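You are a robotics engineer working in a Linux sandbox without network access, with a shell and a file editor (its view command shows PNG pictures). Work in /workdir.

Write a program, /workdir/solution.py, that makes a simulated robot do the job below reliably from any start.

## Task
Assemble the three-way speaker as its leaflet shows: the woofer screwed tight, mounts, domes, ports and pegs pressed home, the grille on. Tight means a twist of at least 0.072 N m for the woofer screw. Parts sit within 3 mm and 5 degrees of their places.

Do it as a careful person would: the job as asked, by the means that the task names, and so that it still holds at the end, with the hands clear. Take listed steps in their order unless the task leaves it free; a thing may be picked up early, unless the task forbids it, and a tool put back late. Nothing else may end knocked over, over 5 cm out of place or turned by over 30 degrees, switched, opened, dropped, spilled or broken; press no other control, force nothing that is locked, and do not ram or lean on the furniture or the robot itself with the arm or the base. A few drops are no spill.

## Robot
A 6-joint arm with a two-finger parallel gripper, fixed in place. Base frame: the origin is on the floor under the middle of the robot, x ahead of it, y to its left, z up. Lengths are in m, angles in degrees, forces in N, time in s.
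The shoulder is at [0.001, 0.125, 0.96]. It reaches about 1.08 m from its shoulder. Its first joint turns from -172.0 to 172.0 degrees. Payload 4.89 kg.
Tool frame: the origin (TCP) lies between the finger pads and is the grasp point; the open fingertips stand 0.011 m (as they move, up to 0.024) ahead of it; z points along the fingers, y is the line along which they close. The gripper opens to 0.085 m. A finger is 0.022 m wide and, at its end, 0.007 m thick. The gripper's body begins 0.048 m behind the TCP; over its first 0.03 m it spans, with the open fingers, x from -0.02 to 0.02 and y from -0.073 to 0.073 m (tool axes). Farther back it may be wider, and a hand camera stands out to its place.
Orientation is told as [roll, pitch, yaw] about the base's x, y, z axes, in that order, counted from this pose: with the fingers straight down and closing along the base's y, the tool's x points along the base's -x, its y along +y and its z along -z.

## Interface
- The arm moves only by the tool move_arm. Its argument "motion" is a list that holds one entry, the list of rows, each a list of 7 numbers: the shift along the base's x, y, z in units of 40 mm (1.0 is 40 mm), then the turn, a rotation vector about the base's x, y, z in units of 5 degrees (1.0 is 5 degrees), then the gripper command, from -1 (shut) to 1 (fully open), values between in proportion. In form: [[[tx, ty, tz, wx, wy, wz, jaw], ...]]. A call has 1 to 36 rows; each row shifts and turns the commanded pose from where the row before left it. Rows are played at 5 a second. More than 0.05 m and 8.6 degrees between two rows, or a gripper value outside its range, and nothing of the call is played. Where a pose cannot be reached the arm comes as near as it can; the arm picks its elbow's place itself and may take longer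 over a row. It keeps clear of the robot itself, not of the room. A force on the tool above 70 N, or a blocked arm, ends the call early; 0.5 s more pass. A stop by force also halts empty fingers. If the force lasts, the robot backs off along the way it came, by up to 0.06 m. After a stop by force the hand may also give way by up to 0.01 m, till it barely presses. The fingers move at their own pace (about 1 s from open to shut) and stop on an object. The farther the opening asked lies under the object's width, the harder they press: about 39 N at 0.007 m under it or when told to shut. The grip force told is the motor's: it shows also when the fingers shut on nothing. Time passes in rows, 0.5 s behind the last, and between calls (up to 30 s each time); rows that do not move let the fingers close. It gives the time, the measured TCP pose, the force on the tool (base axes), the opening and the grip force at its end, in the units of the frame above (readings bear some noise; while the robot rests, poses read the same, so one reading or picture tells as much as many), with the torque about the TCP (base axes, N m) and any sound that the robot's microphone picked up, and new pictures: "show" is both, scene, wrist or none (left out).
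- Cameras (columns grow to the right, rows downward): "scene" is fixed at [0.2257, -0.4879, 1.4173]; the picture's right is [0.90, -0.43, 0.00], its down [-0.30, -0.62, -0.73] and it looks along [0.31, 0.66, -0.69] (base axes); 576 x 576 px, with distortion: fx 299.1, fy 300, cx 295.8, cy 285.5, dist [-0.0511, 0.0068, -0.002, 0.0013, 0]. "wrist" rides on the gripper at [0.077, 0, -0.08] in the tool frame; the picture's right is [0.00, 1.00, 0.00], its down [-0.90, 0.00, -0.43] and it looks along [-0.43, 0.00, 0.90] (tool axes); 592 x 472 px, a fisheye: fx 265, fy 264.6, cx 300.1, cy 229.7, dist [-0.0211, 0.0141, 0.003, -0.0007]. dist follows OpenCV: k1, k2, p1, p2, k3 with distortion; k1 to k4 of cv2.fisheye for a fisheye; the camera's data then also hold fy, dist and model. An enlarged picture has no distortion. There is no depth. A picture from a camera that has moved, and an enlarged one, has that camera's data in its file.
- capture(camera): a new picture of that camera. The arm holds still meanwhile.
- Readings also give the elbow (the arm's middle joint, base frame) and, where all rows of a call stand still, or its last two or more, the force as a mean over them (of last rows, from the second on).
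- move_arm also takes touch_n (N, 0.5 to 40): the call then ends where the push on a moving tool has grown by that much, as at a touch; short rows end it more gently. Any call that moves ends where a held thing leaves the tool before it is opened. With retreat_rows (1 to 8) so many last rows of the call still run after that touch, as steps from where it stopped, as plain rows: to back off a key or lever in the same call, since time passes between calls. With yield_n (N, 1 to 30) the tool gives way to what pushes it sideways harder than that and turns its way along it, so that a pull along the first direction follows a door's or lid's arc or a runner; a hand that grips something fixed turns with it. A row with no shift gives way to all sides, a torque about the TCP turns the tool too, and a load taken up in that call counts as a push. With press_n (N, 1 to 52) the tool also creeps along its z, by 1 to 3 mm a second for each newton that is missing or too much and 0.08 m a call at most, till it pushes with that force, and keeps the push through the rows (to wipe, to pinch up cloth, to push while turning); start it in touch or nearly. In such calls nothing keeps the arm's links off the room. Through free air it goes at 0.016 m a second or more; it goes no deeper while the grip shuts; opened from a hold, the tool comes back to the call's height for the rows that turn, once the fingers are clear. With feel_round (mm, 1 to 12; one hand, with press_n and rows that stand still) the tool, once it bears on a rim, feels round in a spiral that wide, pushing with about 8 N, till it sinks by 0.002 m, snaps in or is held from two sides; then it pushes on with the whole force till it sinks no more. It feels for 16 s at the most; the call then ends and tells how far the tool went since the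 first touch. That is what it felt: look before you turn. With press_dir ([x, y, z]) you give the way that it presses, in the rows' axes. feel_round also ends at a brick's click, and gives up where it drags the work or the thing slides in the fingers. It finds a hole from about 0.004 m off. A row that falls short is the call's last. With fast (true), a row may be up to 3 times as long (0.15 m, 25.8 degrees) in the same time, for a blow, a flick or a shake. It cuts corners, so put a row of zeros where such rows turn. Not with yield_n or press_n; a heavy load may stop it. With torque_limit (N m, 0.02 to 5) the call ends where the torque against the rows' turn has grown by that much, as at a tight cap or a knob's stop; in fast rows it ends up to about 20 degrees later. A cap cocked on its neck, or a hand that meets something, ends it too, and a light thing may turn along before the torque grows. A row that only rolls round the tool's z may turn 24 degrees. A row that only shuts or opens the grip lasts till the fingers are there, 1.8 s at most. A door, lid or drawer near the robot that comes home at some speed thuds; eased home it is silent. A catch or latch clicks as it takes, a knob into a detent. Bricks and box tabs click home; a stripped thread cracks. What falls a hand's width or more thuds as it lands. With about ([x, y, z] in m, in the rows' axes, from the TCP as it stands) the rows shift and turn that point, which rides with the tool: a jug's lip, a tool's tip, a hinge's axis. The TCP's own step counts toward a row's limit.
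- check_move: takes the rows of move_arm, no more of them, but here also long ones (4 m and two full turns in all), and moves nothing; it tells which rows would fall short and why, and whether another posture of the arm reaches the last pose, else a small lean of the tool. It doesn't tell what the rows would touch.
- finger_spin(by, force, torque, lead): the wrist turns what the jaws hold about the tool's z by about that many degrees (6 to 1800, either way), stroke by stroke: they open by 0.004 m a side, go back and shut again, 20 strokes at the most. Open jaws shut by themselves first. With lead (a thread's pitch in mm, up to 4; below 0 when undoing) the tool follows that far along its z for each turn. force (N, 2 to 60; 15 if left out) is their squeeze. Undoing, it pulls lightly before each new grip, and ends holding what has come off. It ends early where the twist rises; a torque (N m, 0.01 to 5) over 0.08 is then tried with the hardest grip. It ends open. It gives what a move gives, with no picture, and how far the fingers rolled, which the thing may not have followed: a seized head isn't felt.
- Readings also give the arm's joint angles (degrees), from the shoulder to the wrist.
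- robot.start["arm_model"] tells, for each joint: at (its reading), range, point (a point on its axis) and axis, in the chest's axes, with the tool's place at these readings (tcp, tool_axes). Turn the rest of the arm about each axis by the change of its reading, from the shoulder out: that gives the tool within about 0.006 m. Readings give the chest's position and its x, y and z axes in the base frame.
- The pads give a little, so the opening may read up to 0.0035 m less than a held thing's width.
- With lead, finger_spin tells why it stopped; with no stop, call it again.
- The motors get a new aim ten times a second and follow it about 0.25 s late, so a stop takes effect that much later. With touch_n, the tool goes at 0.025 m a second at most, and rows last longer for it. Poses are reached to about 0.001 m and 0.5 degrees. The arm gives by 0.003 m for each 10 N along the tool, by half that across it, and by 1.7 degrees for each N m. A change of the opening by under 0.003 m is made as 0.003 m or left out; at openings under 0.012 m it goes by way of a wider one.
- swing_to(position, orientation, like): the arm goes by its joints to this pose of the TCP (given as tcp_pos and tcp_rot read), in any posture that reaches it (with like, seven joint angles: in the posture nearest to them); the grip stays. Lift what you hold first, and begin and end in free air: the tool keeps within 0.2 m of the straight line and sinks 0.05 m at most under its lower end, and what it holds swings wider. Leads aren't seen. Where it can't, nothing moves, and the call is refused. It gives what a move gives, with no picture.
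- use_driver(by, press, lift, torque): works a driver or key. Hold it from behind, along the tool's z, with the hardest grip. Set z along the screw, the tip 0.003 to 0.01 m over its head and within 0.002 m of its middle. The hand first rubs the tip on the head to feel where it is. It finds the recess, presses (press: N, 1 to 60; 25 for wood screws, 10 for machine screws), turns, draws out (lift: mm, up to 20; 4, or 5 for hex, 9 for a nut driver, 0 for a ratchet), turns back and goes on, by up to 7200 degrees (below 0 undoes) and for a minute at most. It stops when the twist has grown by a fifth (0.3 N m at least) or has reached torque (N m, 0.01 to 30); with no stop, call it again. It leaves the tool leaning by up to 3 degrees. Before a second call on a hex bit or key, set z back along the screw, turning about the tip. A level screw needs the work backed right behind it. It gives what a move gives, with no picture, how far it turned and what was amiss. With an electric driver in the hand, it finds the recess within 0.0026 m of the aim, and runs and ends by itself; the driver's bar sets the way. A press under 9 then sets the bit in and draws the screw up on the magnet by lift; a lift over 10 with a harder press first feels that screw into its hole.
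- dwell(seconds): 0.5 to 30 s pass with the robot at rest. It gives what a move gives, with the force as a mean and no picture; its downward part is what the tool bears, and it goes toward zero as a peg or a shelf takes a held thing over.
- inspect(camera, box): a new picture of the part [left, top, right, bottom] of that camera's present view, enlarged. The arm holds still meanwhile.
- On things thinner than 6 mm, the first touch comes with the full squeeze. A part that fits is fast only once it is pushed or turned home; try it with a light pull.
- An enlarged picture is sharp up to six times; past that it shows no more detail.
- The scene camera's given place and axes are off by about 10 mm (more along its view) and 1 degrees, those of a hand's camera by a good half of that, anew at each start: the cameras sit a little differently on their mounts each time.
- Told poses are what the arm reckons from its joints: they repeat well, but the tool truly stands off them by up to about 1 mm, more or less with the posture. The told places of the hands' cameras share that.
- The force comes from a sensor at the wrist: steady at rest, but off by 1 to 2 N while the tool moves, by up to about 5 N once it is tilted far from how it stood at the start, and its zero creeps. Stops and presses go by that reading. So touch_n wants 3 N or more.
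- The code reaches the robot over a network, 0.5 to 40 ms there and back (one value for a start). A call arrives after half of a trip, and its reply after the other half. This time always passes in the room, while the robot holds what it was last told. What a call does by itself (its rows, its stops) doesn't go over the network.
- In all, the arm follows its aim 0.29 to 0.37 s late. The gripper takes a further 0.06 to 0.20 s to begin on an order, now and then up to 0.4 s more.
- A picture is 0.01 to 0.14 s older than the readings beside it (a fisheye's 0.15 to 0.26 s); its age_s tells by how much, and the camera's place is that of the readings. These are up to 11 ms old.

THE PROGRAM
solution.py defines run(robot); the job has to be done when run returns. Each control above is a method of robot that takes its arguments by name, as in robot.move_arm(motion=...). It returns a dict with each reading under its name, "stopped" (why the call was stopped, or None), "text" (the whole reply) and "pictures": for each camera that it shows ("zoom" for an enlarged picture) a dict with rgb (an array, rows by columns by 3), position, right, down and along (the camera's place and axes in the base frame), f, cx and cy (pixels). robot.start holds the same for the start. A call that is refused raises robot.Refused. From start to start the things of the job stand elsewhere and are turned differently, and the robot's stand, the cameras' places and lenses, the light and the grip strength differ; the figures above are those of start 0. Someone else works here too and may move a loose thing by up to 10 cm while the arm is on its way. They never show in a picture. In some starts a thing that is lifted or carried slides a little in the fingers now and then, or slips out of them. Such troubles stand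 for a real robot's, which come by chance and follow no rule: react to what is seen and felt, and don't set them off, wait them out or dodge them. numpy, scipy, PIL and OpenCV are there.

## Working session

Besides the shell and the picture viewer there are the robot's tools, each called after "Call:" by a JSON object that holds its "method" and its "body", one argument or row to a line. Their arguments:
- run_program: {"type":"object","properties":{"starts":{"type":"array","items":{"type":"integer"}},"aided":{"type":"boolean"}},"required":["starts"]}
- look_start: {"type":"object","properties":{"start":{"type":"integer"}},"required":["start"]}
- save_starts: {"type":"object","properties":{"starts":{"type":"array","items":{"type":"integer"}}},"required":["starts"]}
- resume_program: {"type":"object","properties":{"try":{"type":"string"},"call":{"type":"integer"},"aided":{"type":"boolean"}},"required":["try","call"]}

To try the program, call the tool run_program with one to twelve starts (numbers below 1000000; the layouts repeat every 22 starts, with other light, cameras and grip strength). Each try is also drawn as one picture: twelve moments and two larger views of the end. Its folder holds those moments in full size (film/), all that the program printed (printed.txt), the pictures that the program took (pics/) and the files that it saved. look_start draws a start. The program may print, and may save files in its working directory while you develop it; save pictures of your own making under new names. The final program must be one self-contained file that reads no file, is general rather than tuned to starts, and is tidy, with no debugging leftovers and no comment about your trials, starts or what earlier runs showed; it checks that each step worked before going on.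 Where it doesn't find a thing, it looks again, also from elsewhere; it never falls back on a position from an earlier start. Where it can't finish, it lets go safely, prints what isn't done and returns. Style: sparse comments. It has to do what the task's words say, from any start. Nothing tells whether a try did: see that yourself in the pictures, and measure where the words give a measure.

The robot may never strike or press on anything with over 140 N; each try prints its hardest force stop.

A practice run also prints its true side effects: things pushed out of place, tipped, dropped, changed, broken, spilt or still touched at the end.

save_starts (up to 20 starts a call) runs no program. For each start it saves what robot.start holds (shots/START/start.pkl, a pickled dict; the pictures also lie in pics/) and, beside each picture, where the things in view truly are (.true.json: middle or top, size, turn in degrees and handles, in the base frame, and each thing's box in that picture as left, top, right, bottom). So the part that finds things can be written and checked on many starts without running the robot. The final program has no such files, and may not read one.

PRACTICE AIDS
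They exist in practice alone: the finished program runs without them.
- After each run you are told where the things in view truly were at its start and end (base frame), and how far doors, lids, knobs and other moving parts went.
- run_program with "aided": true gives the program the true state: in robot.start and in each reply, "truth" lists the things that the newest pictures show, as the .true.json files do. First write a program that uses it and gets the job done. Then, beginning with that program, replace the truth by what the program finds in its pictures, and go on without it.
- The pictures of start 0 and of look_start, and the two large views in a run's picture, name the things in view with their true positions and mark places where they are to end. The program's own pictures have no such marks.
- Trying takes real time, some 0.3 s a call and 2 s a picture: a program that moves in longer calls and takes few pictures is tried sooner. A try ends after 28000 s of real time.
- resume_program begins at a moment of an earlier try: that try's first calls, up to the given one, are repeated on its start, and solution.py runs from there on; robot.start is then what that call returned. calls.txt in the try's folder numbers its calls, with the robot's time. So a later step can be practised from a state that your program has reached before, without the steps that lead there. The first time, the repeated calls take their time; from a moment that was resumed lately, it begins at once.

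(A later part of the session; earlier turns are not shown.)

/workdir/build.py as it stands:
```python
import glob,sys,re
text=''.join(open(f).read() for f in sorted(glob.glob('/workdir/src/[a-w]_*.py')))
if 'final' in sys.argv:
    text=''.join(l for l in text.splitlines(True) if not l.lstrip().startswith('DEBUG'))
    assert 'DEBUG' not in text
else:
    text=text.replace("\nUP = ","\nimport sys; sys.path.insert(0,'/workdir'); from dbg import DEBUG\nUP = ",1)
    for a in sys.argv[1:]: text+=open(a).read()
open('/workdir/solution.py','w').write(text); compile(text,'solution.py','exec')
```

```bash
cd /workdir && cat src/h_drive.py dbg.py resume.py
```

```text
# ---------------------------------------------------------------- driving the arm

def straight(A, B, step=0.045):
    shift, angle = gap(A, B)
    count = max(math.ceil(max(shift / step, angle / (8 * DEGREE))), 1)
    return list(between(A, B, np.arange(1, count + 1) / count))


class Arm:
    def __init__(self, robot):
        self.robot, self.kinematics = robot, Kinematics(robot.start)
        self.lens, self.opening = Lens(mat_tint([robot.start["pictures"]["wrist"]])), MAX_OPENING
        self.biases = [np.zeros(3)]
        self.read(robot.start)
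        self.fisheye = self.view(robot.start["pictures"]["wrist"])
        self.aim = self.T

    def read(self, reply):
        self.reply, self.width = reply, round(float(np.clip(reply["grip_width"], 0, MAX_OPENING)), 4)
        rotation = Rotation.from_euler("xyz", reply["tcp_rot"], degrees=True).as_matrix() @ FINGERS_DOWN
        self.T = pose(rotation, reply["tcp_pos"] + np.median(self.biases[-25:], 0))

    def view(self, picture):
        view = View(picture, self.lens)
        hide_hand(view, self.width)
        self.T = view.told @ inverse(CAMERA_MOUNT)
        self.biases.append(self.T[:3, 3] - self.reply["tcp_pos"])
        DEBUG.keep(picture, self)
        return view

    def wide(self):
        return self.view(self.robot.capture(camera="wrist")["pictures"]["wrist"])

    def zoom(self, point, radius):
        self.fisheye.told = self.T @ CAMERA_MOUNT
        rim = self.fisheye.project(point + radius * heading(np.arange(4) * math.pi / 2) @ self.fisheye.told[:3, :3].T)
        size = vec(*self.fisheye.clear.shape[::-1]) - 1
        low = np.clip(rim.min(0), 0, size - 40)
        box = np.r_[low, np.clip(rim.max(0), low + 40, size)]
        return self.view(self.robot.inspect(camera="wrist", box=box.round().astype(int).tolist())["pictures"]["zoom"])

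    def move(self, poses, **guards):
        """Plays a row for each pose; gives the reason for a stop."""
        for first in range(0, len(poses), 36):
            chain = np.array([self.aim, *poses[first:first + 36]])
            turns = rotvec_of(chain[1:, :3, :3] @ np.swapaxes(chain[:-1, :3, :3], 1, 2))
            jaws = np.full(len(turns), np.clip(2 * self.opening / MAX_OPENING - 1, -1, 1))
            rows = np.column_stack([np.diff(chain[:, :3, 3], axis=0) / 0.04, turns / (5 * DEGREE), jaws])
            self.read(self.robot.move_arm(motion=[rows.round(5).tolist()], **guards))
            DEBUG.move(self, chain, guards)
            # Rows go on from the arm's own aim, about which its true pose scatters; a stop resets that aim.
            shift, angle = gap(self.T, chain[-1])
            astray = self.reply["stopped"] or shift > 0.0013 or angle > DEGREE
            self.aim = self.T if astray else between(chain[-1], self.T, 0.3 * (np.abs(rows[:, :6]).max() > 1e-4))
            if self.reply["stopped"]:
                break
        return self.reply["stopped"]

    def glide(self, poses):
        """Moves through free air and comes to rest."""
        for _ in range(4):
            stop = self.move([*poses, poses[-1], poses[-1]])
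            # Open fingers that have only borne on a part are also told that it has left them.
            if stop and not ("left the tool" in stop and self.opening > 0):
                raise Trouble(stop.split(";")[0])
            shifts, angles = gap(np.array(poses), self.T)
            if not stop and shifts[-1] < 0.003:
                return
            nearest = (shifts + 0.1 * angles).argmin()
            poses = [*straight(self.aim, poses[nearest]), *poses[nearest + 1:]]
        raise Trouble("the arm fell short")

    def settle(self, B, weights, tolerance):
        """Aims at B again until the tool is that near, along the axes that count."""
        for _ in range(4):
            if norm((self.T - B)[:3, 3] * weights) > tolerance:
                self.move([B])

    def shift(self, offset):
        self.glide(straight(self.aim, shifted(self.aim, offset)))

    def lower(self, B, force, way=UP, gently=(0.006, 0.0)):
        """Comes down to B along `way`, gently between two heights over it; gives the distance left at a touch."""
        height = max((self.aim - B)[:3, 3] @ way, 0.001)
        above, high, low = (shifted(B, way * rise) for rise in np.clip((height, *gently), 0, height))
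        poses = straight(self.aim, above) + straight(above, high, 0.02) + straight(high, low, 0.0015)
        stop = self.move([*poses, *straight(low, B, 0.02)], touch_n=force)
        return max((self.T - B)[:3, 3] @ way, 1e-6) if stop else 0.0

    def push(self, force):
        """Presses straight down and comes away; tells whether something snapped home."""
        self.move([self.aim] * 7, press_n=force, press_dir=[0, 0, -1])
        snapped = "snap" in str(self.reply.get("heard"))
        DEBUG("push", snapped, self.width, self.reply["ft_force"])
        self.shift(UP * 0.035)
        return snapped

    def grip(self, opening):
        if abs(opening - self.opening) > 0.001:
            self.opening = opening
            self.move([self.aim])


class Ratchet:
    """Turns a screw with the fingertips, stroke by stroke, just clear of the face that its head closes on."""
    OPENING, LEAD, CLEARANCE, STEP = 0.016, 0.0008, 0.0004, 23 * DEGREE

    def __init__(self, arm, start, foot):
        self.arm, self.start, self.foot = arm, start, foot
        self.angle = 0.0

    def poses(self, first, last, step, rise):
        turns = turn(np.outer(np.linspace(first, last, math.ceil(abs(last - first) / step) + 1), -UP))
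        return shifted(swivelled(self.start, turns, self.foot), UP * rise)

    def stroke(self, angle, torque, step=STEP):
        """Takes a new grip and turns, drawn down by the thread; tells whether the screw withstood that torque."""
        arm, rise = self.arm, self.CLEARANCE + self.LEAD * angle / (2 * math.pi)
        back, forth = self.poses(self.angle, 0, self.STEP, rise), self.poses(0, angle, step, rise)
        arm.opening = self.OPENING
        arm.move([arm.aim, *back], fast=True)
        arm.settle(forth[0], UP, 0.00026)
        arm.opening = 0.0
        stop = arm.move(forth @ inverse(forth[0]) @ arm.aim, torque_limit=torque, fast=True)
        turned = -azimuth((arm.T[:3, :3] @ self.start[:3, :3].T)[:, 0])
        self.angle = max((turned + 0.1) % (2 * math.pi) - 0.1, 0.0)
        arm.aim = arm.aim if stop else shifted(forth[-1], -UP * self.LEAD * angle / (2 * math.pi))
        DEBUG("stroke", round(self.angle / DEGREE), "of", round(angle / DEGREE), torque, stop and stop[:40], arm.width, "clear", (arm.T[2, 3] - self.start[2, 3]) * 1000, "M", arm.reply["moment"], "F", arm.reply["ft_force"], arm.reply.get("heard"))
        return "torque" in str(stop) and self.gripping and arm.T[2, 3] > self.start[2, 3] + 0.0001

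    @property
    def gripping(self):
        return abs(self.arm.width - SCREW.shape.width) < 0.002

    def tighten(self, sweep):
        """Runs the screw in and turns it hard; tells whether it then stands the twist that counts as tight."""
        short, slowly = min(sweep, 36 * DEGREE), 4 * DEGREE
        for _ in range(math.ceil(8 * 2 * math.pi / sweep)):
            if not self.stroke(sweep, 0.07) and self.gripping:
                continue
            if self.stroke(short, 0.08, slowly):
                self.stroke(short, 0.115, slowly)
                if self.stroke(short, 0.08, slowly):
                    return True
            if not self.gripping:
                break
        return False
import pickle,time,math
import numpy as np, cv2
np.set_printoptions(precision=2,suppress=True,linewidth=200)
class Debug:
    "Development log; the build leaves every line that calls it out of the final program."
    def __init__(s): s.g=None; s.job=None; s.n=0; s.t0=time.time(); s.log=None; s.calls=0; s.quiet=True; s.pics=[]; s.later=0
    def __call__(s,*a):
        if s.quiet: return
        t=s.job.arm.reply['time'] if s.job else 0
        s.log.write(f'{t:6.1f} {time.time()-s.t0:5.0f} '+' '.join(f'{x:.4g}' if isinstance(x,float) else str(x) for x in a)+'\n'); s.log.flush()
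    def detail(s,*a): s('   cand',*[(np.round(x*1000) if isinstance(x,np.ndarray) else float(x) if not isinstance(x,str) else x) for x in a])
    def begin(s,job):
        s.job=job; s.quiet=False; s.log=open('log.txt','w'); s.g=job.survey.__globals__
        if 'arm_model' in job.arm.robot.start: pickle.dump(job.arm.robot.start,open('start.pkl','wb'))
    def keep(s,picture,arm): pass
    def move(s,arm,chain,guards):
        if s.quiet: return
        r=arm.reply
        with open('moves.pkl','ab') as f: pickle.dump(dict(t=r['time'],chain=chain,T=arm.T,stop=r['stopped'],guards=guards,F=r['ft_force'],M=r['moment'],q=r['joint angles'],w=r['grip_width']),f)
        if r['stopped'] or r.get('heard') or any('reach' in k for k in r): s('   move',guards,'|',(r['stopped'] or '').split(';')[0].replace('the force on the tool changed by as much as was asked','touch'),'|',r.get('heard') or '',*[k for k in r if 'reach' in k],'F',r['ft_force'],'err',(arm.T-chain[-1])[:3,3]*1000)
    def fit(s,what,thing,T,q,views,*more,shape=None):
        if s.quiet: return
        g=s.g; s.n+=1; sh=shape or thing.kind.shape
        s(f'   #{s.n}',what,thing.kind.name,'q',round(float(q),2),'d',(g['apply'](T,sh.middle)-thing.centre)*1000,'rot',np.degrees(g['rotvec_of'](T[:3,:3]@thing.T[:3,:3].T)),*more)
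        ims=[]
        for v in views:
            im=v.rgb[...,::-1].copy(); im[v.clear==0]//=2
            P,_=sh.outline(g['apply'](g['inverse'](T),v.eye))
            for u in v.project(g['apply'](T,P)): cv2.circle(im,(int(u[0]*8),int(u[1]*8)),8,(255,0,255),-1,cv2.LINE_AA,3)
            ims.append(cv2.resize(im,None,fx=592/im.shape[0],fy=592/im.shape[0]))
        im=np.hstack(ims); cv2.putText(im,f'{s.n} {what} {thing.kind.name} {q:.2f}',(4,22),0,.7,(0,0,255),2); cv2.imwrite(f'f{s.n:03d}.jpg',im)
        pickle.dump(dict(what=what,kind=thing.kind.name,T0=thing.T,T=T,q=q,tool=s.job.arm.T,width=s.job.arm.width,lens=(views[0].lens.tint,views[0].lens.correction,views[0].lens.gain),
            things=[(t.kind.name,t.T,t.seat is not None) for t in s.job.bench.things if t is not thing],
            views=[(cv2.imencode('.png',v.rgb)[1],v.told,v.focal,v.centre,v.fisheye,np.packbits(v.clear)) for v in views]),open(f'f{s.n:03d}.pkl','wb')) if what!='register' or q<.7 else None
    def plan(s,plan):
        g=s.g; (grasp,c,start),total,end=plan; lean=lambda T:round(math.degrees(g['angle_between']((T@grasp.G)[:3,2],-g['UP'])))
        R=grasp.G[:3,:3]; spot=R.T@(np.array([0,0,0.])-grasp.G[:3,3])
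        return f"cost {c:.2f}/{total:.2f} grasp {grasp.cost:.2f} w {grasp.width*1000:.0f}/{grasp.opening*1000:.0f} lean {lean(start)}>{lean(end)} r {np.hypot(start[0,3]-.06,start[1,3]):.2f}>{np.hypot(end[0,3]-.06,end[1,3]):.2f} z {end[2,3]*1000:.1f}"
    def checkpoint(s,job,steps):
        b=job.bench
        pickle.dump(dict(things=[(t.kind.name,t.T,t.seat) for t in b.things],frame=b.frame,depth=b.depth,top=b.top,bits=np.packbits(b.filled),shape=b.filled.shape,
            lens=(job.arm.lens.tint,job.arm.lens.correction,job.arm.lens.gain),biases=job.arm.biases,opening=job.arm.opening,left=len(steps)+s.later,time=job.arm.reply['time']),open(f'state{len(steps)+s.later:02d}.pkl','wb'))
        s('checkpoint',len(steps)+s.later)
DEBUG=Debug()
"resume.py RUN NN [steps to do]: builds solution.py so that it goes on from that checkpoint; prints the call number."
import sys,pickle,os,subprocess,re
run,nn=sys.argv[1],int(sys.argv[2]); todo=sys.argv[3] if len(sys.argv)>3 else ':'
exp='/workdir/'+sys.argv[4] if len(sys.argv)>4 else '/none'
d=f'/workdir/runs/{run}'; S=run.split('start')[1]
st=f'{d}/start.pkl' if os.path.exists(f'{d}/start.pkl') else f'/workdir/shots/{S}/start.pkl'
state=pickle.load(open(f'{d}/state{nn:02d}.pkl','rb'))
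open('/tmp/shim.py','w').write(f'''

def run(robot):
    import pickle,os
    class Proxy:
        start=pickle.load(open({st!r},'rb'))
        def __getattr__(s,k): return getattr(robot,k)
    job=Job(Proxy()); steps=job.steps(); arm=job.arm
    s=pickle.load(open('{d}/state{nn:02d}.pkl','rb'))
    arm.lens.tint,arm.lens.correction,arm.lens.gain=s['lens']; arm.biases=s['biases']; arm.opening=s['opening']
    arm.read(robot.dwell(seconds=0.5)); arm.aim=arm.T
    kinds={{k.name:k for k in [CABINET,*BLOCKS,*PARTS]}}
    b=object.__new__(Bench); b.things=[]
    for name,T,seat in s['things']:
        if seat is not None: seat=min((x[3] for x in steps if x[2].name==name),key=lambda x:norm(x-seat))
        b.things.append(Thing(kinds[name],T,seat))
    b.cabinet=b.things[0]; b.base=arm.kinematics.base; b.top=s['top']; b.frame=s['frame']; b.depth=s['depth']; b.refuted=[]
    b.origin=vec(-b.SPAN,-0.06,0)
    b.voxels=grid(*(np.arange(lo,hi,b.CELL) for lo,hi in zip(b.origin,(b.SPAN,b.depth+0.03,b.TALLEST+0.06))))
    b.filled=np.unpackbits(s['bits'])[:np.prod(s['shape'])].reshape(s['shape']).astype(bool); b.measure_clutter()
    job.bench=b; job.planner=Planner(arm.kinematics,b)
    DEBUG.begin(job)
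    if os.path.exists({exp!r}): exec(open({exp!r}).read(),dict(globals(),job=job,arm=arm,bench=b,robot=robot)); return
    job.work(steps[-s['left']:], slice(*[int(x) if x else None for x in {todo!r}.split(':')]))
''')
subprocess.run(['python3','build.py','/tmp/shim.py'])
t=open('solution.py').read()
t=t.replace("def work(self, steps):","def work(self, steps, part=slice(None)):\n        later=steps[part.stop:] if part.stop else []; steps=steps[part]; DEBUG.later=len(later)")
open('solution.py','w').write(t)
print([l.strip() for l in open(f'{d}/calls.txt') if re.match(r'\d+ [\d.]+ s',l) and abs(float(l.split()[1])-state['time'])<0.11], state['time'])
```

```bash
cd /workdir && sed -n 1,260p src/i_job.py
```

```text
# ---------------------------------------------------------------- looking over the bench

class Survey:
    """The first look round, from above everything that can stand on the bench."""
    HEADROOM = 0.285
    # The camera's place (outward, leftward, above the cabinet) and the side of the hand that it is turned to.
    STATIONS = [(-0.06, 0, 0.34, -40), (-0.08, -0.17, 0.32, -100), (-0.1, 0, 0.42, 180), (-0.22, 0, 0.32, 180),
                (-0.08, 0.17, 0.32, 100), (-0.06, 0, 0.34, 40)]

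    def __init__(self, arm):
        self.arm, self.base = arm, arm.kinematics.base
        self.ceiling, self.wides, self.zooms = max(arm.T[2, 3], 1.05), [], []

    def visit(self, target, offset, side):
        arm, inward = self.arm, unit(level(self.base - target))
        for back in np.arange(0, 0.4, 0.02):
            eye = target + offset + back * inward
            tool = pose(axes(target - eye, heading(side - math.pi / 2)), eye) @ inverse(CAMERA_MOUNT)
            start, tool = (shifted(T, UP * max(self.ceiling - lowest_point(T, MAX_OPENING), 0)) for T in (arm.T, tool))
            if arm.kinematics.solve(tool)[1]:
                arm.glide(arm.kinematics.path([arm.T, start, tool]))
                return True
        return False

    def record(self, target, offset, side):
        if self.visit(target, offset, side):
            self.wides.append(self.arm.wide())
            self.zooms.append(self.arm.zoom(target, 0.175))

    def find_cabinet(self):
        T, ahead = find_cabinet([self.arm.fisheye]), azimuth(self.arm.T[:3, 3] - self.base)
        for bearing in ahead + vec(0, 30, -30, 60, -60, 90, -90, 15, -15) * DEGREE:
            way = heading(bearing)
            if T is None and self.visit(self.base + 0.8 * way - 0.2 * UP, 0.5 * UP - 0.28 * way, bearing + math.pi):
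                view = self.arm.wide()
                self.arm.lens.tint = mat_tint([{"rgb": view.rgb}])
                T = find_cabinet([view])
        if T is None:
            raise Trouble("the cabinet was not found")
        return T

    def run(self):
        T = self.find_cabinet()
        self.ceiling = T[2, 3] + self.HEADROOM
        top = apply(T, UP * CABINET.shape.height)
        ahead = azimuth(top - self.base)
        for out, left, up, side in self.STATIONS:
            self.record(top, turn(UP * ahead) @ vec(out, left, up), ahead + side * DEGREE)
        self.arm.lens.tint = mat_tint([{"rgb": view.rgb} for view in self.wides])
        T = calibrate(self.zooms + self.wides, CABINET.shape, T, 0.012)
        bench = Bench(Thing(CABINET, T), self.base, self.wides)
        for tile in bench.tiles():
            way, far = unit(level(tile - self.base)), norm(level(tile - self.base)) > 0.8
            self.record(tile, UP * 0.43 if far else UP * 0.41 - 0.06 * way, azimuth(way) + (35 if far else 180) * DEGREE)
        views = self.zooms + self.wides
        bench = Bench(Thing(CABINET, calibrate(views, CABINET.shape, T, 0.003)), self.base, self.wides)
        bench.detect([GRILLE, *BLOCKS], views)
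        bench.detect(PARTS, views)
        bench.carve(views)
        return bench, views


# ---------------------------------------------------------------- the job

class Job:
    ATTEMPTS = 6

    def __init__(self, robot):
        self.arm = Arm(robot)
        self.bench = self.planner = None
        self.held = self.grasp = self.G = None
        self.last_seen = []

    # Getting about and looking

    def cargo(self):
        """The things to leave out of clearance checks, and the points of what is held in the tool's frame."""
        if not self.held:
            return (), None
        skin = self.held.kind.shape.skin
        return [self.held], apply(inverse(self.G), skin[::len(skin) // 300 + 1])

    def travel(self, B, opening=None):
        arm = self.arm
        opening = arm.opening if opening is None else opening
        arm.grip(min(opening, arm.opening))
        upright = self.G[2, :3] if self.held and self.held.kind.shape.symmetry else None
        arm.glide(self.planner.route(arm.T, B, round(arm.width, 3), *self.cargo(), upright))
        arm.grip(opening)

    def face(self, target, distance, opening=None, unlike=None):
        """Brings the camera to where it has a clear view of the target."""
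        width = round(self.arm.width, 3) if opening is None else opening
        self.travel(self.planner.viewpoint(target, distance, self.arm.T, width, *self.cargo(), unlike), opening)

    def survey(self):
        self.bench, views = Survey(self.arm).run()
        self.planner = Planner(self.arm.kinematics, self.bench)
        DEBUG("survey", [(t.kind.name, t.centre) for t in self.bench.things], self.arm.lens.correction[:3, 3])
        self.gauge_height(views)

    def gauge_height(self, views):
        """Touches the cabinet's top, and brings the camera into agreement with the fingertips."""
        arm, bench, opening = self.arm, self.bench, 0.02
        spots = apply(bench.cabinet.T, [(0.015, y, CABINET.shape.height) for y in (0.056, -0.056)])
        tool = self.planner.bearing(spun(SPINS, spots[:, None]).reshape(-1, 4, 4), opening, arm.T)
        self.travel(shifted(tool, UP * 0.05), opening)
        views = [*views, arm.wide(), arm.zoom(bench.cabinet.centre + UP * 0.038, 0.13)]
        left = arm.lower(shifted(tool, -UP * 0.005), 4, gently=(0.01, 0.0))
        height = lowest_point(arm.T, opening) - CABINET.shape.height
        arm.shift(UP * 0.05)
        if left and abs(height - bench.top) < 0.005:
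            T = calibrate(views, CABINET.shape, bench.cabinet.T, 0.003, height)
            DEBUG("height", height - bench.top, arm.lens.correction[:3, 3], rotvec_of(arm.lens.correction[:3, :3]), arm.lens.gain)
            for thing in bench.things:
                thing.T, thing.views = shifted(thing.T, UP * (height - bench.top)), []
            bench.cabinet.T, bench.top = T, height

    def search(self, kind):
        """Looks for a part where it was last seen, then over the whole bench."""
        bench, missing = self.bench, self.bench.missing(kind)
        for target in self.last_seen[::-1] + sorted(bench.tiles(), key=lambda tile: norm(tile - bench.cabinet.centre)):
            target = level(target) + UP * (bench.board_under(target[None])[0] + 0.01)
            for distance in (0.3, 0.4):
                try:
                    self.face(target, distance + 0.1 * (kind is GRILLE), MAX_OPENING)
                    break
                except Trouble:
                    continue
            views = [self.arm.zoom(target, 0.15), self.arm.wide()]
            for rest in range(len(kind.rests)):
                bench.detect([kind], views, rest)
                if bench.missing(kind) < missing:
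                    bench.unclutter(bench.loose(kind))
                    return
        bench.refuted.clear()
        raise Trouble(f"no loose {kind.name} was found")

    def forget(self, thing):
        self.bench.things.remove(thing)
        self.last_seen = [*self.last_seen[-1:], thing.centre]

    def examine(self, thing, earlier=()):
        """Corrects the pose of a loose thing from where the camera is."""
        radius = thing.kind.shape.radius
        views = [self.arm.wide() if thing.kind is GRILLE else self.arm.zoom(thing.centre, 1.5 * radius + 0.012), *earlier]
        T, quality = self.bench.refit(thing, views, 0.002, min(0.08, 0.004 / radius), afresh=True)
        DEBUG.fit("examine", thing, T, quality, views)
        if quality < (0.24 if thing.kind is SCREW else 0.42):
            self.bench.refuted.append((thing.kind, thing.centre))
            self.forget(thing)
            raise Trouble(f"the {thing.kind.name} is not where it was")
        thing.T = T

    def register(self, views):
        """Corrects the cabinet's pose from close pictures of it and of the woofer in it."""
        bench, before = self.bench, self.bench.cabinet.T
        woofers = [woofer for woofer in bench.seated(WOOFER) if bench.seated(SCREW) or self.held]
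        group = Group([(thing.kind.shape, inverse(before) @ thing.T) for thing in [bench.cabinet, *woofers]])
        covers = [thing for thing in bench.things if thing.seat is not None or thing is self.held]
        for slide in (0.001, 0.004):
            T, quality = fit(group, before, views, on_plane(slide, 5 * slide, 0.0007), covers)
            DEBUG.fit("register", bench.cabinet, T, quality, views, shape=group)
            if quality > 0.55:
                bench.move_cabinet(T)
                return
        self.refind_cabinet()
        raise Trouble("the cabinet was not where it had been")

    def refind_cabinet(self):
        bench = self.bench
        self.arm.shift(UP * 0.04)
        self.face(bench.cabinet.centre + UP * 0.04, 0.34)
        view, before, fits = self.arm.wide(), bench.cabinet.T, []
        seen = sorted(sightings(CABINET, 0, view, lambda spots: np.full(spots.shape[:-1], bench.top)), key=second)
        for T in [before] + [T @ spun(half_turn) for T, _ in seen[-3:] for half_turn in (0, math.pi)]:
            bench.move_cabinet(T)
            covers = [thing for thing in bench.things if thing.seat is not None or thing is self.held]
            fits.append(fit(CABINET.shape, T, [view], on_plane(0.008, 0.05, 0.001), covers))
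        T, quality = max(fits, key=second)
        bench.move_cabinet(T if quality > 0.5 else before)

    def regauge(self, views):
        """Finds how the held thing sits in the fingers."""
        thing, tool = self.held, self.arm.T
        shape, closing = thing.kind.shape, tool[:3, 1]
        thing.T = tool @ inverse(self.G)
        ray, grip = unit(thing.centre - views[0].eye), apply(thing.T, UP * thing.kind.grips[0][0])
        across = unit(np.cross(closing, ray))
        for slide, swing in ((0.001, 0.04), (0.004, 0.22)):
            depth = slide * (0.15 if shape.width < 0.02 else 1)
            twists = freedoms([across * slide, ray * depth, closing * 0.0004], [closing * swing, across * 0.02, ray * 0.02])
            T, quality = fit(shape, thing.T, views, twists, self.bench.neighbours(thing), grip)
            DEBUG.fit("regauge", thing, T, quality, views)
            if quality > (0.3 if thing.kind is SCREW else 0.45):
                thing.T, self.G = T, inverse(T) @ tool
                return
        self.park()
        raise Trouble(f"the {thing.kind.name} was not made out in the fingers")

    def study(self, kind, seat):
        """Close pictures of a seat, which correct the poses of the cabinet and of what is held."""
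        mouth = apply(self.bench.cabinet.T, seat + UP * kind.travel)
        views = [self.arm.wide() if kind is GRILLE else self.arm.zoom(mouth + UP * 0.01, 0.1)]
        if kind.shape.width < 0.02:
            views.insert(0, self.arm.zoom(mouth + UP * (0.008 + kind.shape.height / 3), 0.025 + kind.shape.height / 2))
        if self.held:
            self.regauge(views)
        self.register(views)
        return views

    def sight(self, thing):
        """Looks at a part in its hole; gives how far it stands above its seat, or None if it is not there."""
        kind, bench = thing.kind, self.bench
        views = self.study(kind, thing.seat)
        twists = on_plane(0.0006, 0.01, 0.003, np.eye(3)[:2] * min(0.03, 0.001 / kind.shape.radius))
        T, quality = thing.T, 0.0
        for rise in (0, 0.003, -0.003, 0.006):
            if quality < 0.68:
                again = fit(kind.shape, shifted(thing.T, UP * rise), views, twists, bench.neighbours(thing))
                T, quality = max((T, quality), again, key=second)
        offset = apply(inverse(bench.cabinet.T), T[:3, 3]) - thing.seat
        DEBUG.fit("sight", thing, T, quality, views, offset * 1000)
        if quality < (0.3 if kind is SCREW else 0.42) or norm(offset[:2]) > 0.0025 or offset[2] > kind.travel - 0.001:
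            return None
        thing.T = T
        return offset[2]

    def confirm(self, thing):
        rise = self.sight(thing)
        if rise is None:
            self.face(thing.centre + UP * thing.kind.shape.height / 2, 0.12 + thing.kind.shape.radius, unlike=self.eye)
            rise = self.sight(thing)
        if rise is None:
            self.forget(thing)
            raise Trouble(f"the {thing.kind.name} is not in its place")
        return rise

    @property
    def eye(self):
        return (self.arm.T @ CAMERA_MOUNT)[:3, 3]

    # Taking and putting down

    def pick(self, thing, seat, patience):
        """Takes a thing for this seat; gives the pose in which to put it down on the way, if any."""
        arm, earlier = self.arm, []
        if self.bench.perched(thing):
            self.face(thing.centre, 0.2, unlike=thing.centre + UP)
            earlier = [arm.zoom(thing.centre, 0.05)]
            self.examine(thing)
        for _ in range(3):
            plan, direct = self.planner.course(thing, seat, arm.T, patience)
            if not plan:
                self.dislodge(thing)
                raise Trouble(f"the {thing.kind.name} could not be taken where it was")
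            DEBUG("plan", thing.kind.name, "direct", direct, DEBUG.plan(plan))
            (grasp, _, thing.T), before = plan[0], plan[0][2]
```

```bash
cd /workdir && sed -n 260,520p src/i_job.py
```

```text
            (grasp, _, thing.T), before = plan[0], plan[0][2]
            self.travel(shifted(before @ grasp.G, HOVER * way_out(before @ grasp.G)), grasp.opening)
            self.examine(thing, earlier)
            shift, angle = gap(before, thing.T)
            if shift < 0.004 and angle < 0.12:
                break
        else:
            raise Trouble(f"the {thing.kind.name} does not lie still")
        tool = thing.T @ grasp.G
        way, air = way_out(tool), lowest_point(tool, grasp.opening) - self.bench.top
        to_bench = thing.kind is SCREW and air < 0.001
        left = arm.lower(shifted(tool, -UP * 0.0015 * to_bench), 4, way)
        if left > 0.0035:
            arm.shift(way * 0.03)
            raise Trouble(f"the fingers met something over the {thing.kind.name}")
        miss = tool[:3, :3].T @ (arm.T[:3, 3] - tool[:3, 3] if not (to_bench and left) else
                                 level(arm.T[:3, 3] - tool[:3, 3]) - UP * air)
        arm.grip(0.0)
        DEBUG("grip", thing.kind.name, "width", arm.width, "miss", miss * 1000, "left", left * 1000, "air", air * 1000)
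        if not direct and 0.003 < arm.width < grasp.width - 0.0036:
            grasp = Grasp(grasp.G, arm.width, grasp.opening, 0)
        if abs(arm.width - grasp.width) > 0.0036:
            arm.grip(grasp.opening)
            arm.shift(way * HOVER)
            raise Trouble(f"the {thing.kind.name} was not gripped")
        self.held, self.grasp, self.G = thing, grasp, grasp.G @ pose(position=miss * (1, 0, 1))
        arm.shift(way * HOVER)
        return None if direct else plan[2]

    def dislodge(self, thing):
        """Looks closer at a thing that the fingers cannot get at, and pushes it clear if that is still so."""
        arm, eye = self.arm, None
        for _ in range(2):
            self.face(thing.centre, 0.2, unlike=eye)
            self.examine(thing)
            self.bench.trim(arm.zoom(thing.centre, 0.1))
            eye = self.eye
        if not self.planner.picks(thing, arm.T, awkward=True):
            start, end = self.planner.shove(thing, arm.T)
            self.travel(shifted(start, UP * HOVER), 0.0)
            if not arm.lower(start, 4):
                arm.move(straight(start, end, 0.004), touch_n=6)
            arm.shift(UP * HOVER)
            thing.T = shifted(thing.T, (end - start)[:3, 3])
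            self.forget(thing)
            self.search(thing.kind)

    def release(self, rise):
        arm, thing = self.arm, self.held
        thing.T, self.held = arm.T @ inverse(self.G), None
        arm.grip(self.grasp.opening)
        arm.shift(way_out(arm.T) * rise)

    def put_down(self, T):
        thing, tool = self.held, T @ self.G
        self.travel(shifted(tool, way_out(tool) * 0.03))
        self.arm.lower(shifted(tool, -UP * 0.002), 4, way_out(tool))
        self.release(0.05)
        thing.T = T

    def park(self):
        thing = self.held
        plan = self.planner.relay(thing, [(Grasp(self.G, self.grasp.width, self.grasp.opening, 0), 0, thing.T)])
        plan = plan or self.planner.relay(thing, [(self.grasp, 0, thing.T)])
        if not plan:
            raise Trouble(f"there is no place to put the {thing.kind.name} down")
        self.put_down(plan[2])

    def fetch(self, kind, seat):
        """Takes a part so that it can be put into its seat, by way of a better place where need be."""
        if not self.bench.loose(kind):
            self.search(kind)
        thing = self.choose(kind, seat)
        for patience in (0.6, 2.0, 9.0):
            target = self.pick(thing, seat, patience)
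            if target is None:
                return
            self.put_down(target)
        raise Trouble(f"the {kind.name} cannot be brought to its place")

    def choose(self, kind, seat):
        """The loose part that is easiest to bring to this seat; those that may roll go first."""
        def rank(thing):
            plan = self.planner.direct(thing, seat, self.arm.T)
            cost = plan[1] if plan else 20 if self.planner.picks(thing, self.arm.T) else 40
            return cost - 200 * (thing.centre[2] - self.bench.top)

        loose = self.bench.loose(kind)
        return min(loose, key=rank) if len(loose) > 1 else loose[0]

    # Fitting

    def insert(self, seat):
        """Puts the held part into its hole and lets go."""
        arm, bench, thing = self.arm, self.bench, self.held
        kind = thing.kind
        plan = self.planner.transfer(thing, [(self.grasp, 0, thing.T)], *self.planner.seatings(kind, seat))
        if not plan:
            self.park()
            raise Trouble(f"the {kind.name} has to be taken anew")
        goal = inverse(bench.cabinet.T) @ plan[2]
        mouth = seat[2] + kind.travel - goal[2, 3]
        if kind is SCREW:
            holes = apply(inverse(bench.cabinet.T) @ bench.seated(WOOFER)[0].T, Woofer.HOLES)
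            goal = shifted(goal, 0.6 * level(min(holes - seat, key=norm)))

        def tool(rise):
            return shifted(bench.cabinet.T @ goal, UP * rise) @ self.G

        small = kind.shape.width < 0.02
        for nudge in vec(0, 0, 0.7, -0.7, 1.3, -1.3) / 1000:
            self.travel(tool(mouth + 0.018))
            self.study(kind, seat)
            shift, angle = gap(self.G, self.grasp.G)
            if angle > 0.15 or shift > 0.006:
                self.grasp = Grasp(self.G, self.grasp.width, self.grasp.opening, 0)
                raise Trouble(f"the {kind.name} slid in the fingers")
            if kind is WOOFER and arm.lower(tool(0.003), 6) == 0:
                self.study(kind, seat)
            # What the camera tells least well is the distance along its line of sight.
            target = shifted(tool(-0.001 * (kind.release == (0.0,))), nudge * unit(level(thing.centre - self.eye)))
            left = arm.lower(target, 6 if small or kind.shape.symmetry else 12, gently=(mouth + 0.003, mouth - 0.008))
            DEBUG("insert", kind.name, "left", left * 1000, "of", mouth * 1000, "off", (arm.T - tool(0))[:3, 3] * 1000, arm.reply["ft_force"])
            if mouth - left > (0.0055 if kind is SCREW else 0.003):
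                self.release(0.025 + kind.shape.height / 3)
                thing.seat = seat
                return thing
            arm.shift(UP * (mouth - left + 0.016))
        self.park()
        raise Trouble(f"the {kind.name} does not go into its hole")

    def press(self, thing):
        arm, bench, kind = self.arm, self.bench, thing.kind
        height, opening = kind.straddle
        frames = bench.cabinet.T @ pose(position=thing.seat + UP * height) @ symmetries(kind.shape)
        rise = max(apply(inverse(bench.cabinet.T), thing.T[:3, 3])[2] - thing.seat[2], 0)
        goal = inverse(bench.cabinet.T) @ self.planner.bearing(frames, opening, arm.T, [thing])
        for force in (15,) if kind is GRILLE else (36, 48):
            self.travel(shifted(bench.cabinet.T @ goal, UP * (rise + kind.shape.height - height + 0.012)), opening)
            self.study(kind, thing.seat)
            arm.lower(shifted(bench.cabinet.T @ goal, UP * rise), 6, gently=(0.003, 0.0))
            if arm.push(force):
                thing.T = shifted(thing.T, -UP * rise)
                return
            rise = max(self.confirm(thing), 0)
        if rise > 0.0014:
            raise Trouble(f"the {kind.name} does not go home")

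    def tighten(self, screw):
        arm, bench, opening = self.arm, self.bench, Ratchet.OPENING
        foot = apply(bench.cabinet.T, screw.seat + UP * SCREW.travel)
        start, sweep = self.planner.stroke(screw, foot, opening)
        self.travel(shifted(start, UP * 0.025), opening)
        self.confirm(screw)
        DEBUG("tighten: sweep", sweep / DEGREE, "lean", angle_between(start[:3, 2], -UP) / DEGREE)
        moved = apply(bench.cabinet.T, screw.seat + UP * SCREW.travel) - foot
        start, foot = shifted(start, moved), foot + moved
        self.travel(shifted(start, UP * 0.025), opening)
        tight = 0 < arm.lower(shifted(start, -UP * 0.003), 4) < 0.005
        DEBUG("floor", (arm.T - start)[:3, 3] * 1000, arm.reply["ft_force"])
        tight = tight and Ratchet(arm, shifted(start, UP * (arm.T - start)[2, 3]), foot).tighten(sweep)
        arm.grip(opening)
        arm.shift(UP * 0.025)
        screw.T = bench.cabinet.T @ pose(position=screw.seat + UP * (0 if tight else 0.002))
        if self.confirm(screw) > 0.001 or not tight:
            raise Trouble("the screw is not tight")

    def align_woofer(self, woofer):
        """Makes sure that the screws can pass through the woofer's frame into their holes."""
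        holes = apply(inverse(self.bench.cabinet.T) @ woofer.T, Woofer.HOLES)[:, :2]
        worst = max(norm(holes - vec(*hole) / 1000).min() for hole in SCREW_HOLES)
        DEBUG("woofer holes", worst * 1000)
        if worst > 0.0009:
            woofer.seat = None
            raise Trouble("the woofer's holes are not over the cabinet's")

    # The steps

    def recover(self):
        arm = self.arm
        if self.held and abs(arm.width - self.grasp.width) > min(0.004, self.grasp.width / 2):
            self.held.T = arm.T @ inverse(self.G)
            self.forget(self.held)
            self.held = None
            arm.grip(self.grasp.opening)

    def persist(self, step, *arguments):
        for attempt in range(self.ATTEMPTS):
            try:
                return step(*arguments)
            except Trouble as trouble:
                print(f"{trouble}; trying again" if attempt + 1 < self.ATTEMPTS else trouble)
                self.recover()
        raise Trouble("giving up")

    def place(self, kind, seat):
        """Sees to it that a part stands in this seat's hole; gives that part."""
        thing = next((thing for thing in self.bench.seated(kind) if thing.seat is seat), None)
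        if not thing:
            if not self.held:
                self.fetch(kind, seat)
            thing = self.insert(seat)
            thing.T = self.bench.cabinet.T @ pose(position=seat + UP * (0.0045 if kind is SCREW else 0.002)) @ pose(
                axes(UP, self.bench.cabinet.T[:3, :3].T @ thing.T[:3, 0]))
            self.confirm(thing)
            if kind is WOOFER:
                self.align_woofer(thing)
        return thing

    def steps(self):
        """(what it achieves, action, kind, seat) in the leaflet's order."""
        def screw_down(kind, seat):
            self.tighten(self.place(kind, seat))

        def press_home(kind, seat):
            self.press(self.place(kind, seat))

        stages = [("seated", self.place, WOOFER), ("set in", self.place, SCREW), ("tight", screw_down, SCREW)]
        stages += [("home", press_home, kind) for kind in (*MOUNTS, *DOMES, PORT, PEG, GRILLE)]
        seats = {kind: list(np.array(kind.seats) / 1000) for kind in PARTS}
        return [(f"{kind.name}{f' {k + 1}' if kind.count > 1 else ''} {state}", action, kind, seat)
                for state, action, kind in stages for k, seat in enumerate(seats[kind])]

    def withdraw(self):
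        if self.held:
            self.park()
        if self.planner:
            self.face(self.bench.cabinet.centre, 0.4)

    def work(self, steps):
        try:
            if not self.bench:
                self.persist(self.survey)
            while steps:
                DEBUG("=====", steps[0][0])
                self.persist(*steps[0][1:])
                steps.pop(0)
                DEBUG.checkpoint(self, steps)
            print("The speaker is assembled.")
        except (Trouble, self.arm.robot.Refused):
            print("Not done:", ", ".join(step[0] for step in steps))
        with suppress(Trouble, self.arm.robot.Refused):
            self.withdraw()


def run(robot):
    job = Job(robot)
    DEBUG.begin(job)
    job.work(job.steps())
```

```bash
cd /workdir && ls runs | tail -8 && for s in 45 44 38; do echo "== $s"; cat runs/031_start$s/printed.txt | cut -c1-200; done
```

```text
030_start26
030_start36
031_start24
031_start38
031_start39
031_start44
031_start45
031_start48
== 45
the cabinet was not found; trying again
the screw does not go into its hole; trying again
the tweeter dome was not gripped; trying again
the tweeter dome is not where it was; trying again
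the port does not go into its hole; trying again
the peg is not in its place; trying again
the peg is not where it was; trying again
the peg is not where it was; trying again
the peg is not where it was; trying again
the peg is not where it was; trying again
the peg is not where it was
Not done: peg 4 home, grille home
== 44
stopped in row 12: the held thing left the tool; trying again
the screw was not gripped; trying again
the screw is not where it was; trying again
stopped in row 20: the held thing left the tool; trying again
the screw does not go into its hole; trying again
the screw slid in the fingers
Not done: screw 4 set in, screw 1 tight, screw 2 tight, screw 3 tight, screw 4 tight, midrange mount home, tweeter mount home, midrange dome home, tweeter dome home, port 1 home, port 2 home, peg 1 ho
== 38
the midrange dome is not where it was; trying again
the peg is not where it was; trying again
the peg is not where it was; trying again
the arm fell short; trying again
the arm fell short; trying again
the arm fell short; trying again
the arm fell short; trying again
the arm fell short
Not done: peg 4 home, grille home
```

```bash
cd /workdir && ./lg 031_start45 0 330 | cut -c1-170 | head -90
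```

```text
284.8 survey [('cabinet', array([0.75, 0.47, 0.76])), ('peg block', array([0.42, 0.54, 0.73])), ('screw block', array([0.79, 0.17, 0.73])), ('g
324.6 height -0.0008143 [-0. 0.01 -0. ] [0.01 0.01 -0. ] 1.001
324.6 ===== woofer seated
324.6 plan woofer direct True cost 0.58/1.02 grasp 0.08 w 20/31 lean 36>36 r 1.03>0.85 z 751.4
329.7 #1 examine woofer q 0.86 d [1.12 0.44 0. ] rot [0. 0. -0.11]
```

```bash
cd /workdir && head -c 1500 runs/031_start45/log.txt; echo; head -60 runs/031_start45/calls.txt | cut -c1-200; ls runs/031_start45 runs/031_start45/pics | head -30
```

```text
 284.8   451    cand grille [510. 684. 725.] 0.76 0.82 0.62 0.68
 284.8   454    cand peg block [424. 538. 730.] 0.91 0.91 0.78 0.8
 284.8   455    cand peg block [777. 179. 730.] 0.81 0.49 0.87 0.71
 284.8   455    cand peg block [821. 541. 730.] 0.7 0.09 0.21 0.33
 284.8   455    cand peg block [701. 426. 806.] 0.66 0.29 0.55 0.98
 284.8   455    cand peg block [1293.  107.  730.] 0.64 0.17 0.69 0.01
 284.8   455    cand peg block [412. 757. 730.] 0.61 0.19 0.79 0.51
 284.8   455    cand peg block [601. 606. 730.] 0.6 0.14 0.4 0.67
 284.8   458    cand screw block [788. 168. 730.] 0.87 0.9 1 0.89
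 284.8   458    cand screw block [868. 498. 730.] 0.79 0.16 0.39 0.25
 284.8   458    cand screw block [434. 528. 730.] 0.77 0.52 0.85 0.84
 284.8   458    cand screw block [784. 576. 730.] 0.73 0.11 0.35 0.23
 284.8   458    cand screw block [1109.  237.  730.] 0.72 0.11 0.71 0.57
 284.8   459    cand screw block [200. 968. 730.] 0.72 0.31 0.62 0.82
 284.8   459    cand screw block [713. 415. 806.] 0.71 0.25 0.34 0.99
 284.8   461    cand woofer [1018.  373.  755.] 0.79 0.89 1 0.55
 284.8   461    cand woofer [592. 237. 755.] 0.59 0.05 0.69 0.68
 284.8   463    cand woofer [279. 531. 755.] 0.51 0.07 0.45 0.65
 284.8   463    cand woofer [1225.  404.  755.] 0.48 0.12 0.78 0.26
 284.8   463    cand woofer [ 390. 1038.  755.] 0.38 0.17 0.5 0.69
 284.8   463    cand woofer [843. 638. 755.] 0.38 0.16 0.34 0.84
 284.8   463    cand woofer [ 451. 1002.  755.] 0.37 0.15 0.69 0.33
 284.8  
1 6.7 s move_arm
2 6.7 s capture
3 17.1 s move_arm
4 17.1 s capture
5 28.4 s move_arm
6 28.5 s capture
7 39.8 s move_arm
8 39.9 s capture
9 52.0 s move_arm
10 52.1 s capture
11 66.8 s move_arm
12 68.0 s move_arm
13 68.0 s capture
14 82.8 s move_arm
15 85.5 s move_arm
16 85.5 s capture
17 99.3 s move_arm
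18 99.3 s capture
19 110.2 s move_arm
20 110.2 s capture
21 123.8 s move_arm
22 123.8 s capture
23 135.5 s move_arm
24 135.6 s capture
25 148.9 s move_arm
26 148.9 s capture
27 163.7 s move_arm
28 163.8 s capture
29 175.8 s move_arm
30 175.8 s capture
31 190.6 s move_arm
32 191.8 s move_arm
33 191.8 s capture
34 206.9 s move_arm
35 209.5 s move_arm
36 209.5 s capture
37 222.9 s move_arm
38 222.9 s capture
39 236.4 s move_arm
40 236.5 s capture
41 236.5 s inspect
42 239.8 s move_arm
43 239.8 s capture
44 239.8 s inspect
45 243.3 s move_arm
46 243.3 s capture
47 243.4 s inspect
48 245.4 s move_arm
49 245.5 s capture
50 245.5 s inspect
51 249.0 s move_arm
52 249.0 s capture
53 249.1 s inspect
54 252.3 s move_arm
55 252.3 s capture
56 252.4 s inspect
57 256.6 s move_arm
58 256.6 s capture
59 256.7 s inspect
60 258.9 s move_arm
runs/031_start45:
calls.txt
f001.jpg
f001.pkl
f002.jpg
f002.pkl
f003.jpg
f004.jpg
f004.pkl
f005.jpg
f006.jpg
f007.jpg
f007.pkl
f008.jpg
f008.pkl
f009.jpg
f009.pkl
f010.jpg
f011.jpg
f012.jpg
f012.pkl
f013.jpg
f013.pkl
f014.jpg
f014.pkl
f015.jpg
f015.pkl
f016.jpg
f017.jpg
f017.pkl
```

```bash
cd /workdir && ls runs/031_start45/pics | head -30; cat lib.py mont.py | head -80
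```

```text
000_scene.json
000_scene.png
000_wrist.json
000_wrist.png
003_wrist.json
003_wrist.png
006_wrist.json
006_wrist.png
009_wrist.json
009_wrist.png
012_wrist.json
012_wrist.png
015_wrist.json
015_wrist.png
019_wrist.json
019_wrist.png
023_wrist.json
023_wrist.png
026_wrist.json
026_wrist.png
029_wrist.json
029_wrist.png
032_wrist.json
032_wrist.png
035_wrist.json
035_wrist.png
038_wrist.json
038_wrist.png
041_wrist.json
041_wrist.png
import glob,pickle,time,sys
from dbg import DEBUG
for _f in sorted(glob.glob('/workdir/src/[a-w]_*.py')): exec(compile(open(_f).read(),_f,'exec'))
np.set_printoptions(precision=4,suppress=True,linewidth=200)
NAMES={'cabinet':'three-way cabinet','woofer':'square woofer','grille':'slatted grille','midrange dome':'dome midrange','tweeter dome':'dome tweeter','port':'bass port','peg':'grille peg','screw':'woofer screw'}
def L(s,n): return pickle.load(open(f'/workdir/data/{s}/{n}.pkl','rb'))
def draw(view,things,scale=1):
    im=cv2.resize(view.rgb[...,::-1].copy(),None,fx=scale,fy=scale,interpolation=cv2.INTER_CUBIC)
    for t in things:
        P,_=t.kind.shape.outline(apply(inverse(t.T),view.eye))
        for u in (view.project(apply(t.T,P))+.5)*scale-.5: cv2.circle(im,(int(u[0]*8),int(u[1]*8)),6,(255,0,255),-1,cv2.LINE_AA,3)
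    return im
def tile(ims,cols,size=None,out='/workdir/v/a.png'):
    if size: ims=[cv2.resize(i,None,fx=size/max(i.shape[:2]),fy=size/max(i.shape[:2]),interpolation=cv2.INTER_AREA) for i in ims]
    H=max(i.shape[0] for i in ims);W=max(i.shape[1] for i in ims)
    ims=[cv2.copyMakeBorder(i,0,H-i.shape[0],0,W-i.shape[1],0) for i in ims]
    while len(ims)%cols: ims.append(np.zeros_like(ims[0]))
    cv2.imwrite(out,np.vstack([np.hstack(ims[i:i+cols]) for i in range(0,len(ims),cols)]))
def load_views(s):
    recs=L(s,'recs'); E,g,C=L(s,'cal2'); lens=Lens(mat_tint([p for p in recs if p['tag']=='calwide']),E,g)
    V={}
    for p in recs[2:]:
        v=View(p,lens); hide_hand(v,.085); V.setdefault(p['tag'],[]).append(v)
    return V,C
KINDS={k.name:k for k in PARTS+BLOCKS+[CABINET]}
def load_bench(s):
    things,frame,depth,bits,shape=L(s,'bench'); kin=Kinematics(L(s,'start'))
    b=Bench.__new__(Bench); b.things=[Thing(KINDS[n],T) for n,T in things]; b.cabinet=b.things[0]; b.base=kin.base; b.top=b.cabinet.T[2,3]
    b.frame,b.depth=frame,depth; b.origin=vec(-b.SPAN,-.06,0); b.filled=np.unpackbits(bits)[:np.prod(shape)].reshape(shape).astype(bool)
    back=b.origin[1]+np.arange(shape[1])*b.CELL>depth
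    b.filled&=ndimage.binary_dilation(ndimage.binary_opening(b.filled[...,1:3].all(-1),np.ones((2,2))))[...,None]|back[None,:,None]; b.measure_clutter()
    b.voxels=grid(*(np.arange(lo,hi,b.CELL) for lo,hi in zip(b.origin,(b.SPAN,b.depth+0.03,b.TALLEST+0.06)))); b.refuted=[]
    return b,kin
def load_fit(run,n,scale=1):
    d=pickle.load(open(f'{run}/f{n:03d}.pkl','rb')); lens=Lens(*d['lens']); views=[]
    for png,told,focal,centre,fisheye,clear in d['views']:
        rgb=cv2.imdecode(png,1); clear=np.unpackbits(clear)[:rgb.shape[0]*rgb.shape[1]].reshape(rgb.shape[:2])
        if scale!=1: rgb=cv2.resize(rgb,None,fx=scale,fy=scale,interpolation=cv2.INTER_AREA); clear=cv2.resize(clear,rgb.shape[1::-1],interpolation=cv2.INTER_NEAREST)
        v=View.__new__(View); v.rgb,v.lens,v.told,v.focal,v.centre,v.fisheye,v.clear,v.slopes,v.colours=rgb,lens,told,focal*scale,(centre+.5)*scale-.5,fisheye,clear,{},{}
        views.append(v)
    b=Bench.__new__(Bench); b.things=[Thing(KINDS[k],T,np.zeros(3) if s else None) for k,T,s in d['things']]; b.cabinet=b.things[0]; b.top=b.cabinet.T[2,3]
    t=Thing(KINDS[d['kind']],d['T0']); b.things.append(t)
    return d,b,t,views
def load_moves(run):
    out=[]
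    with open(f'{run}/moves.pkl','rb') as f:
        while True:
            try: out.append(pickle.load(f))
            except EOFError: return out
def load_state(run,nn):
    s=pickle.load(open(f'/workdir/runs/{run}/state{nn:02d}.pkl','rb')); kin=Kinematics(pickle.load(open(f'/workdir/runs/{run}/start.pkl','rb')))
    b=object.__new__(Bench); b.things=[Thing(KINDS[n],T,seat) for n,T,seat in s['things']]
    b.cabinet=b.things[0]; b.base=kin.base; b.top=s['top']; b.frame=s['frame']; b.depth=s['depth']; b.refuted=[]; b.origin=vec(-b.SPAN,-0.06,0)
    b.voxels=grid(*(np.arange(lo,hi,b.CELL) for lo,hi in zip(b.origin,(b.SPAN,b.depth+0.03,b.TALLEST+0.06))))
    b.filled=np.unpackbits(s['bits'])[:np.prod(s['shape'])].reshape(s['shape']).astype(bool); b.measure_clutter()
    return b,kin,Planner(kin,b)
import sys,cv2,numpy as np
# usage: mont.py out cols size files...
out,cols,size=sys.argv[1],int(sys.argv[2]),int(sys.argv[3])
ims=[]
for f in sys.argv[4:]:
    im=cv2.imread(f)
    if im is None: continue
    s=size/max(im.shape[:2]); im=cv2.resize(im,None,fx=s,fy=s,interpolation=cv2.INTER_AREA if s<1 else cv2.INTER_CUBIC)
    cv2.putText(im,f.split('/')[-1][:-4],(4,14),0,0.45,(255,0,255),1)
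    ims.append(im)
H=max(i.shape[0] for i in ims);W=max(i.shape[1] for i in ims)
ims=[cv2.copyMakeBorder(i,0,H-i.shape[0],0,W-i.shape[1],0) for i in ims]
while len(ims)%cols: ims.append(np.zeros_like(ims[0]))
cv2.imwrite(out,np.vstack([np.hstack(ims[i:i+cols]) for i in range(0,len(ims),cols)]))
```

```bash
cd /workdir && P=runs/031_start45/pics; python3 mont.py v/a.png 3 480 $P/000_scene.png $P/000_wrist.png $P/003_wrist.png $P/006_wrist.png $P/012_wrist.png $P/019_wrist.png
```

```text
(no output)
```

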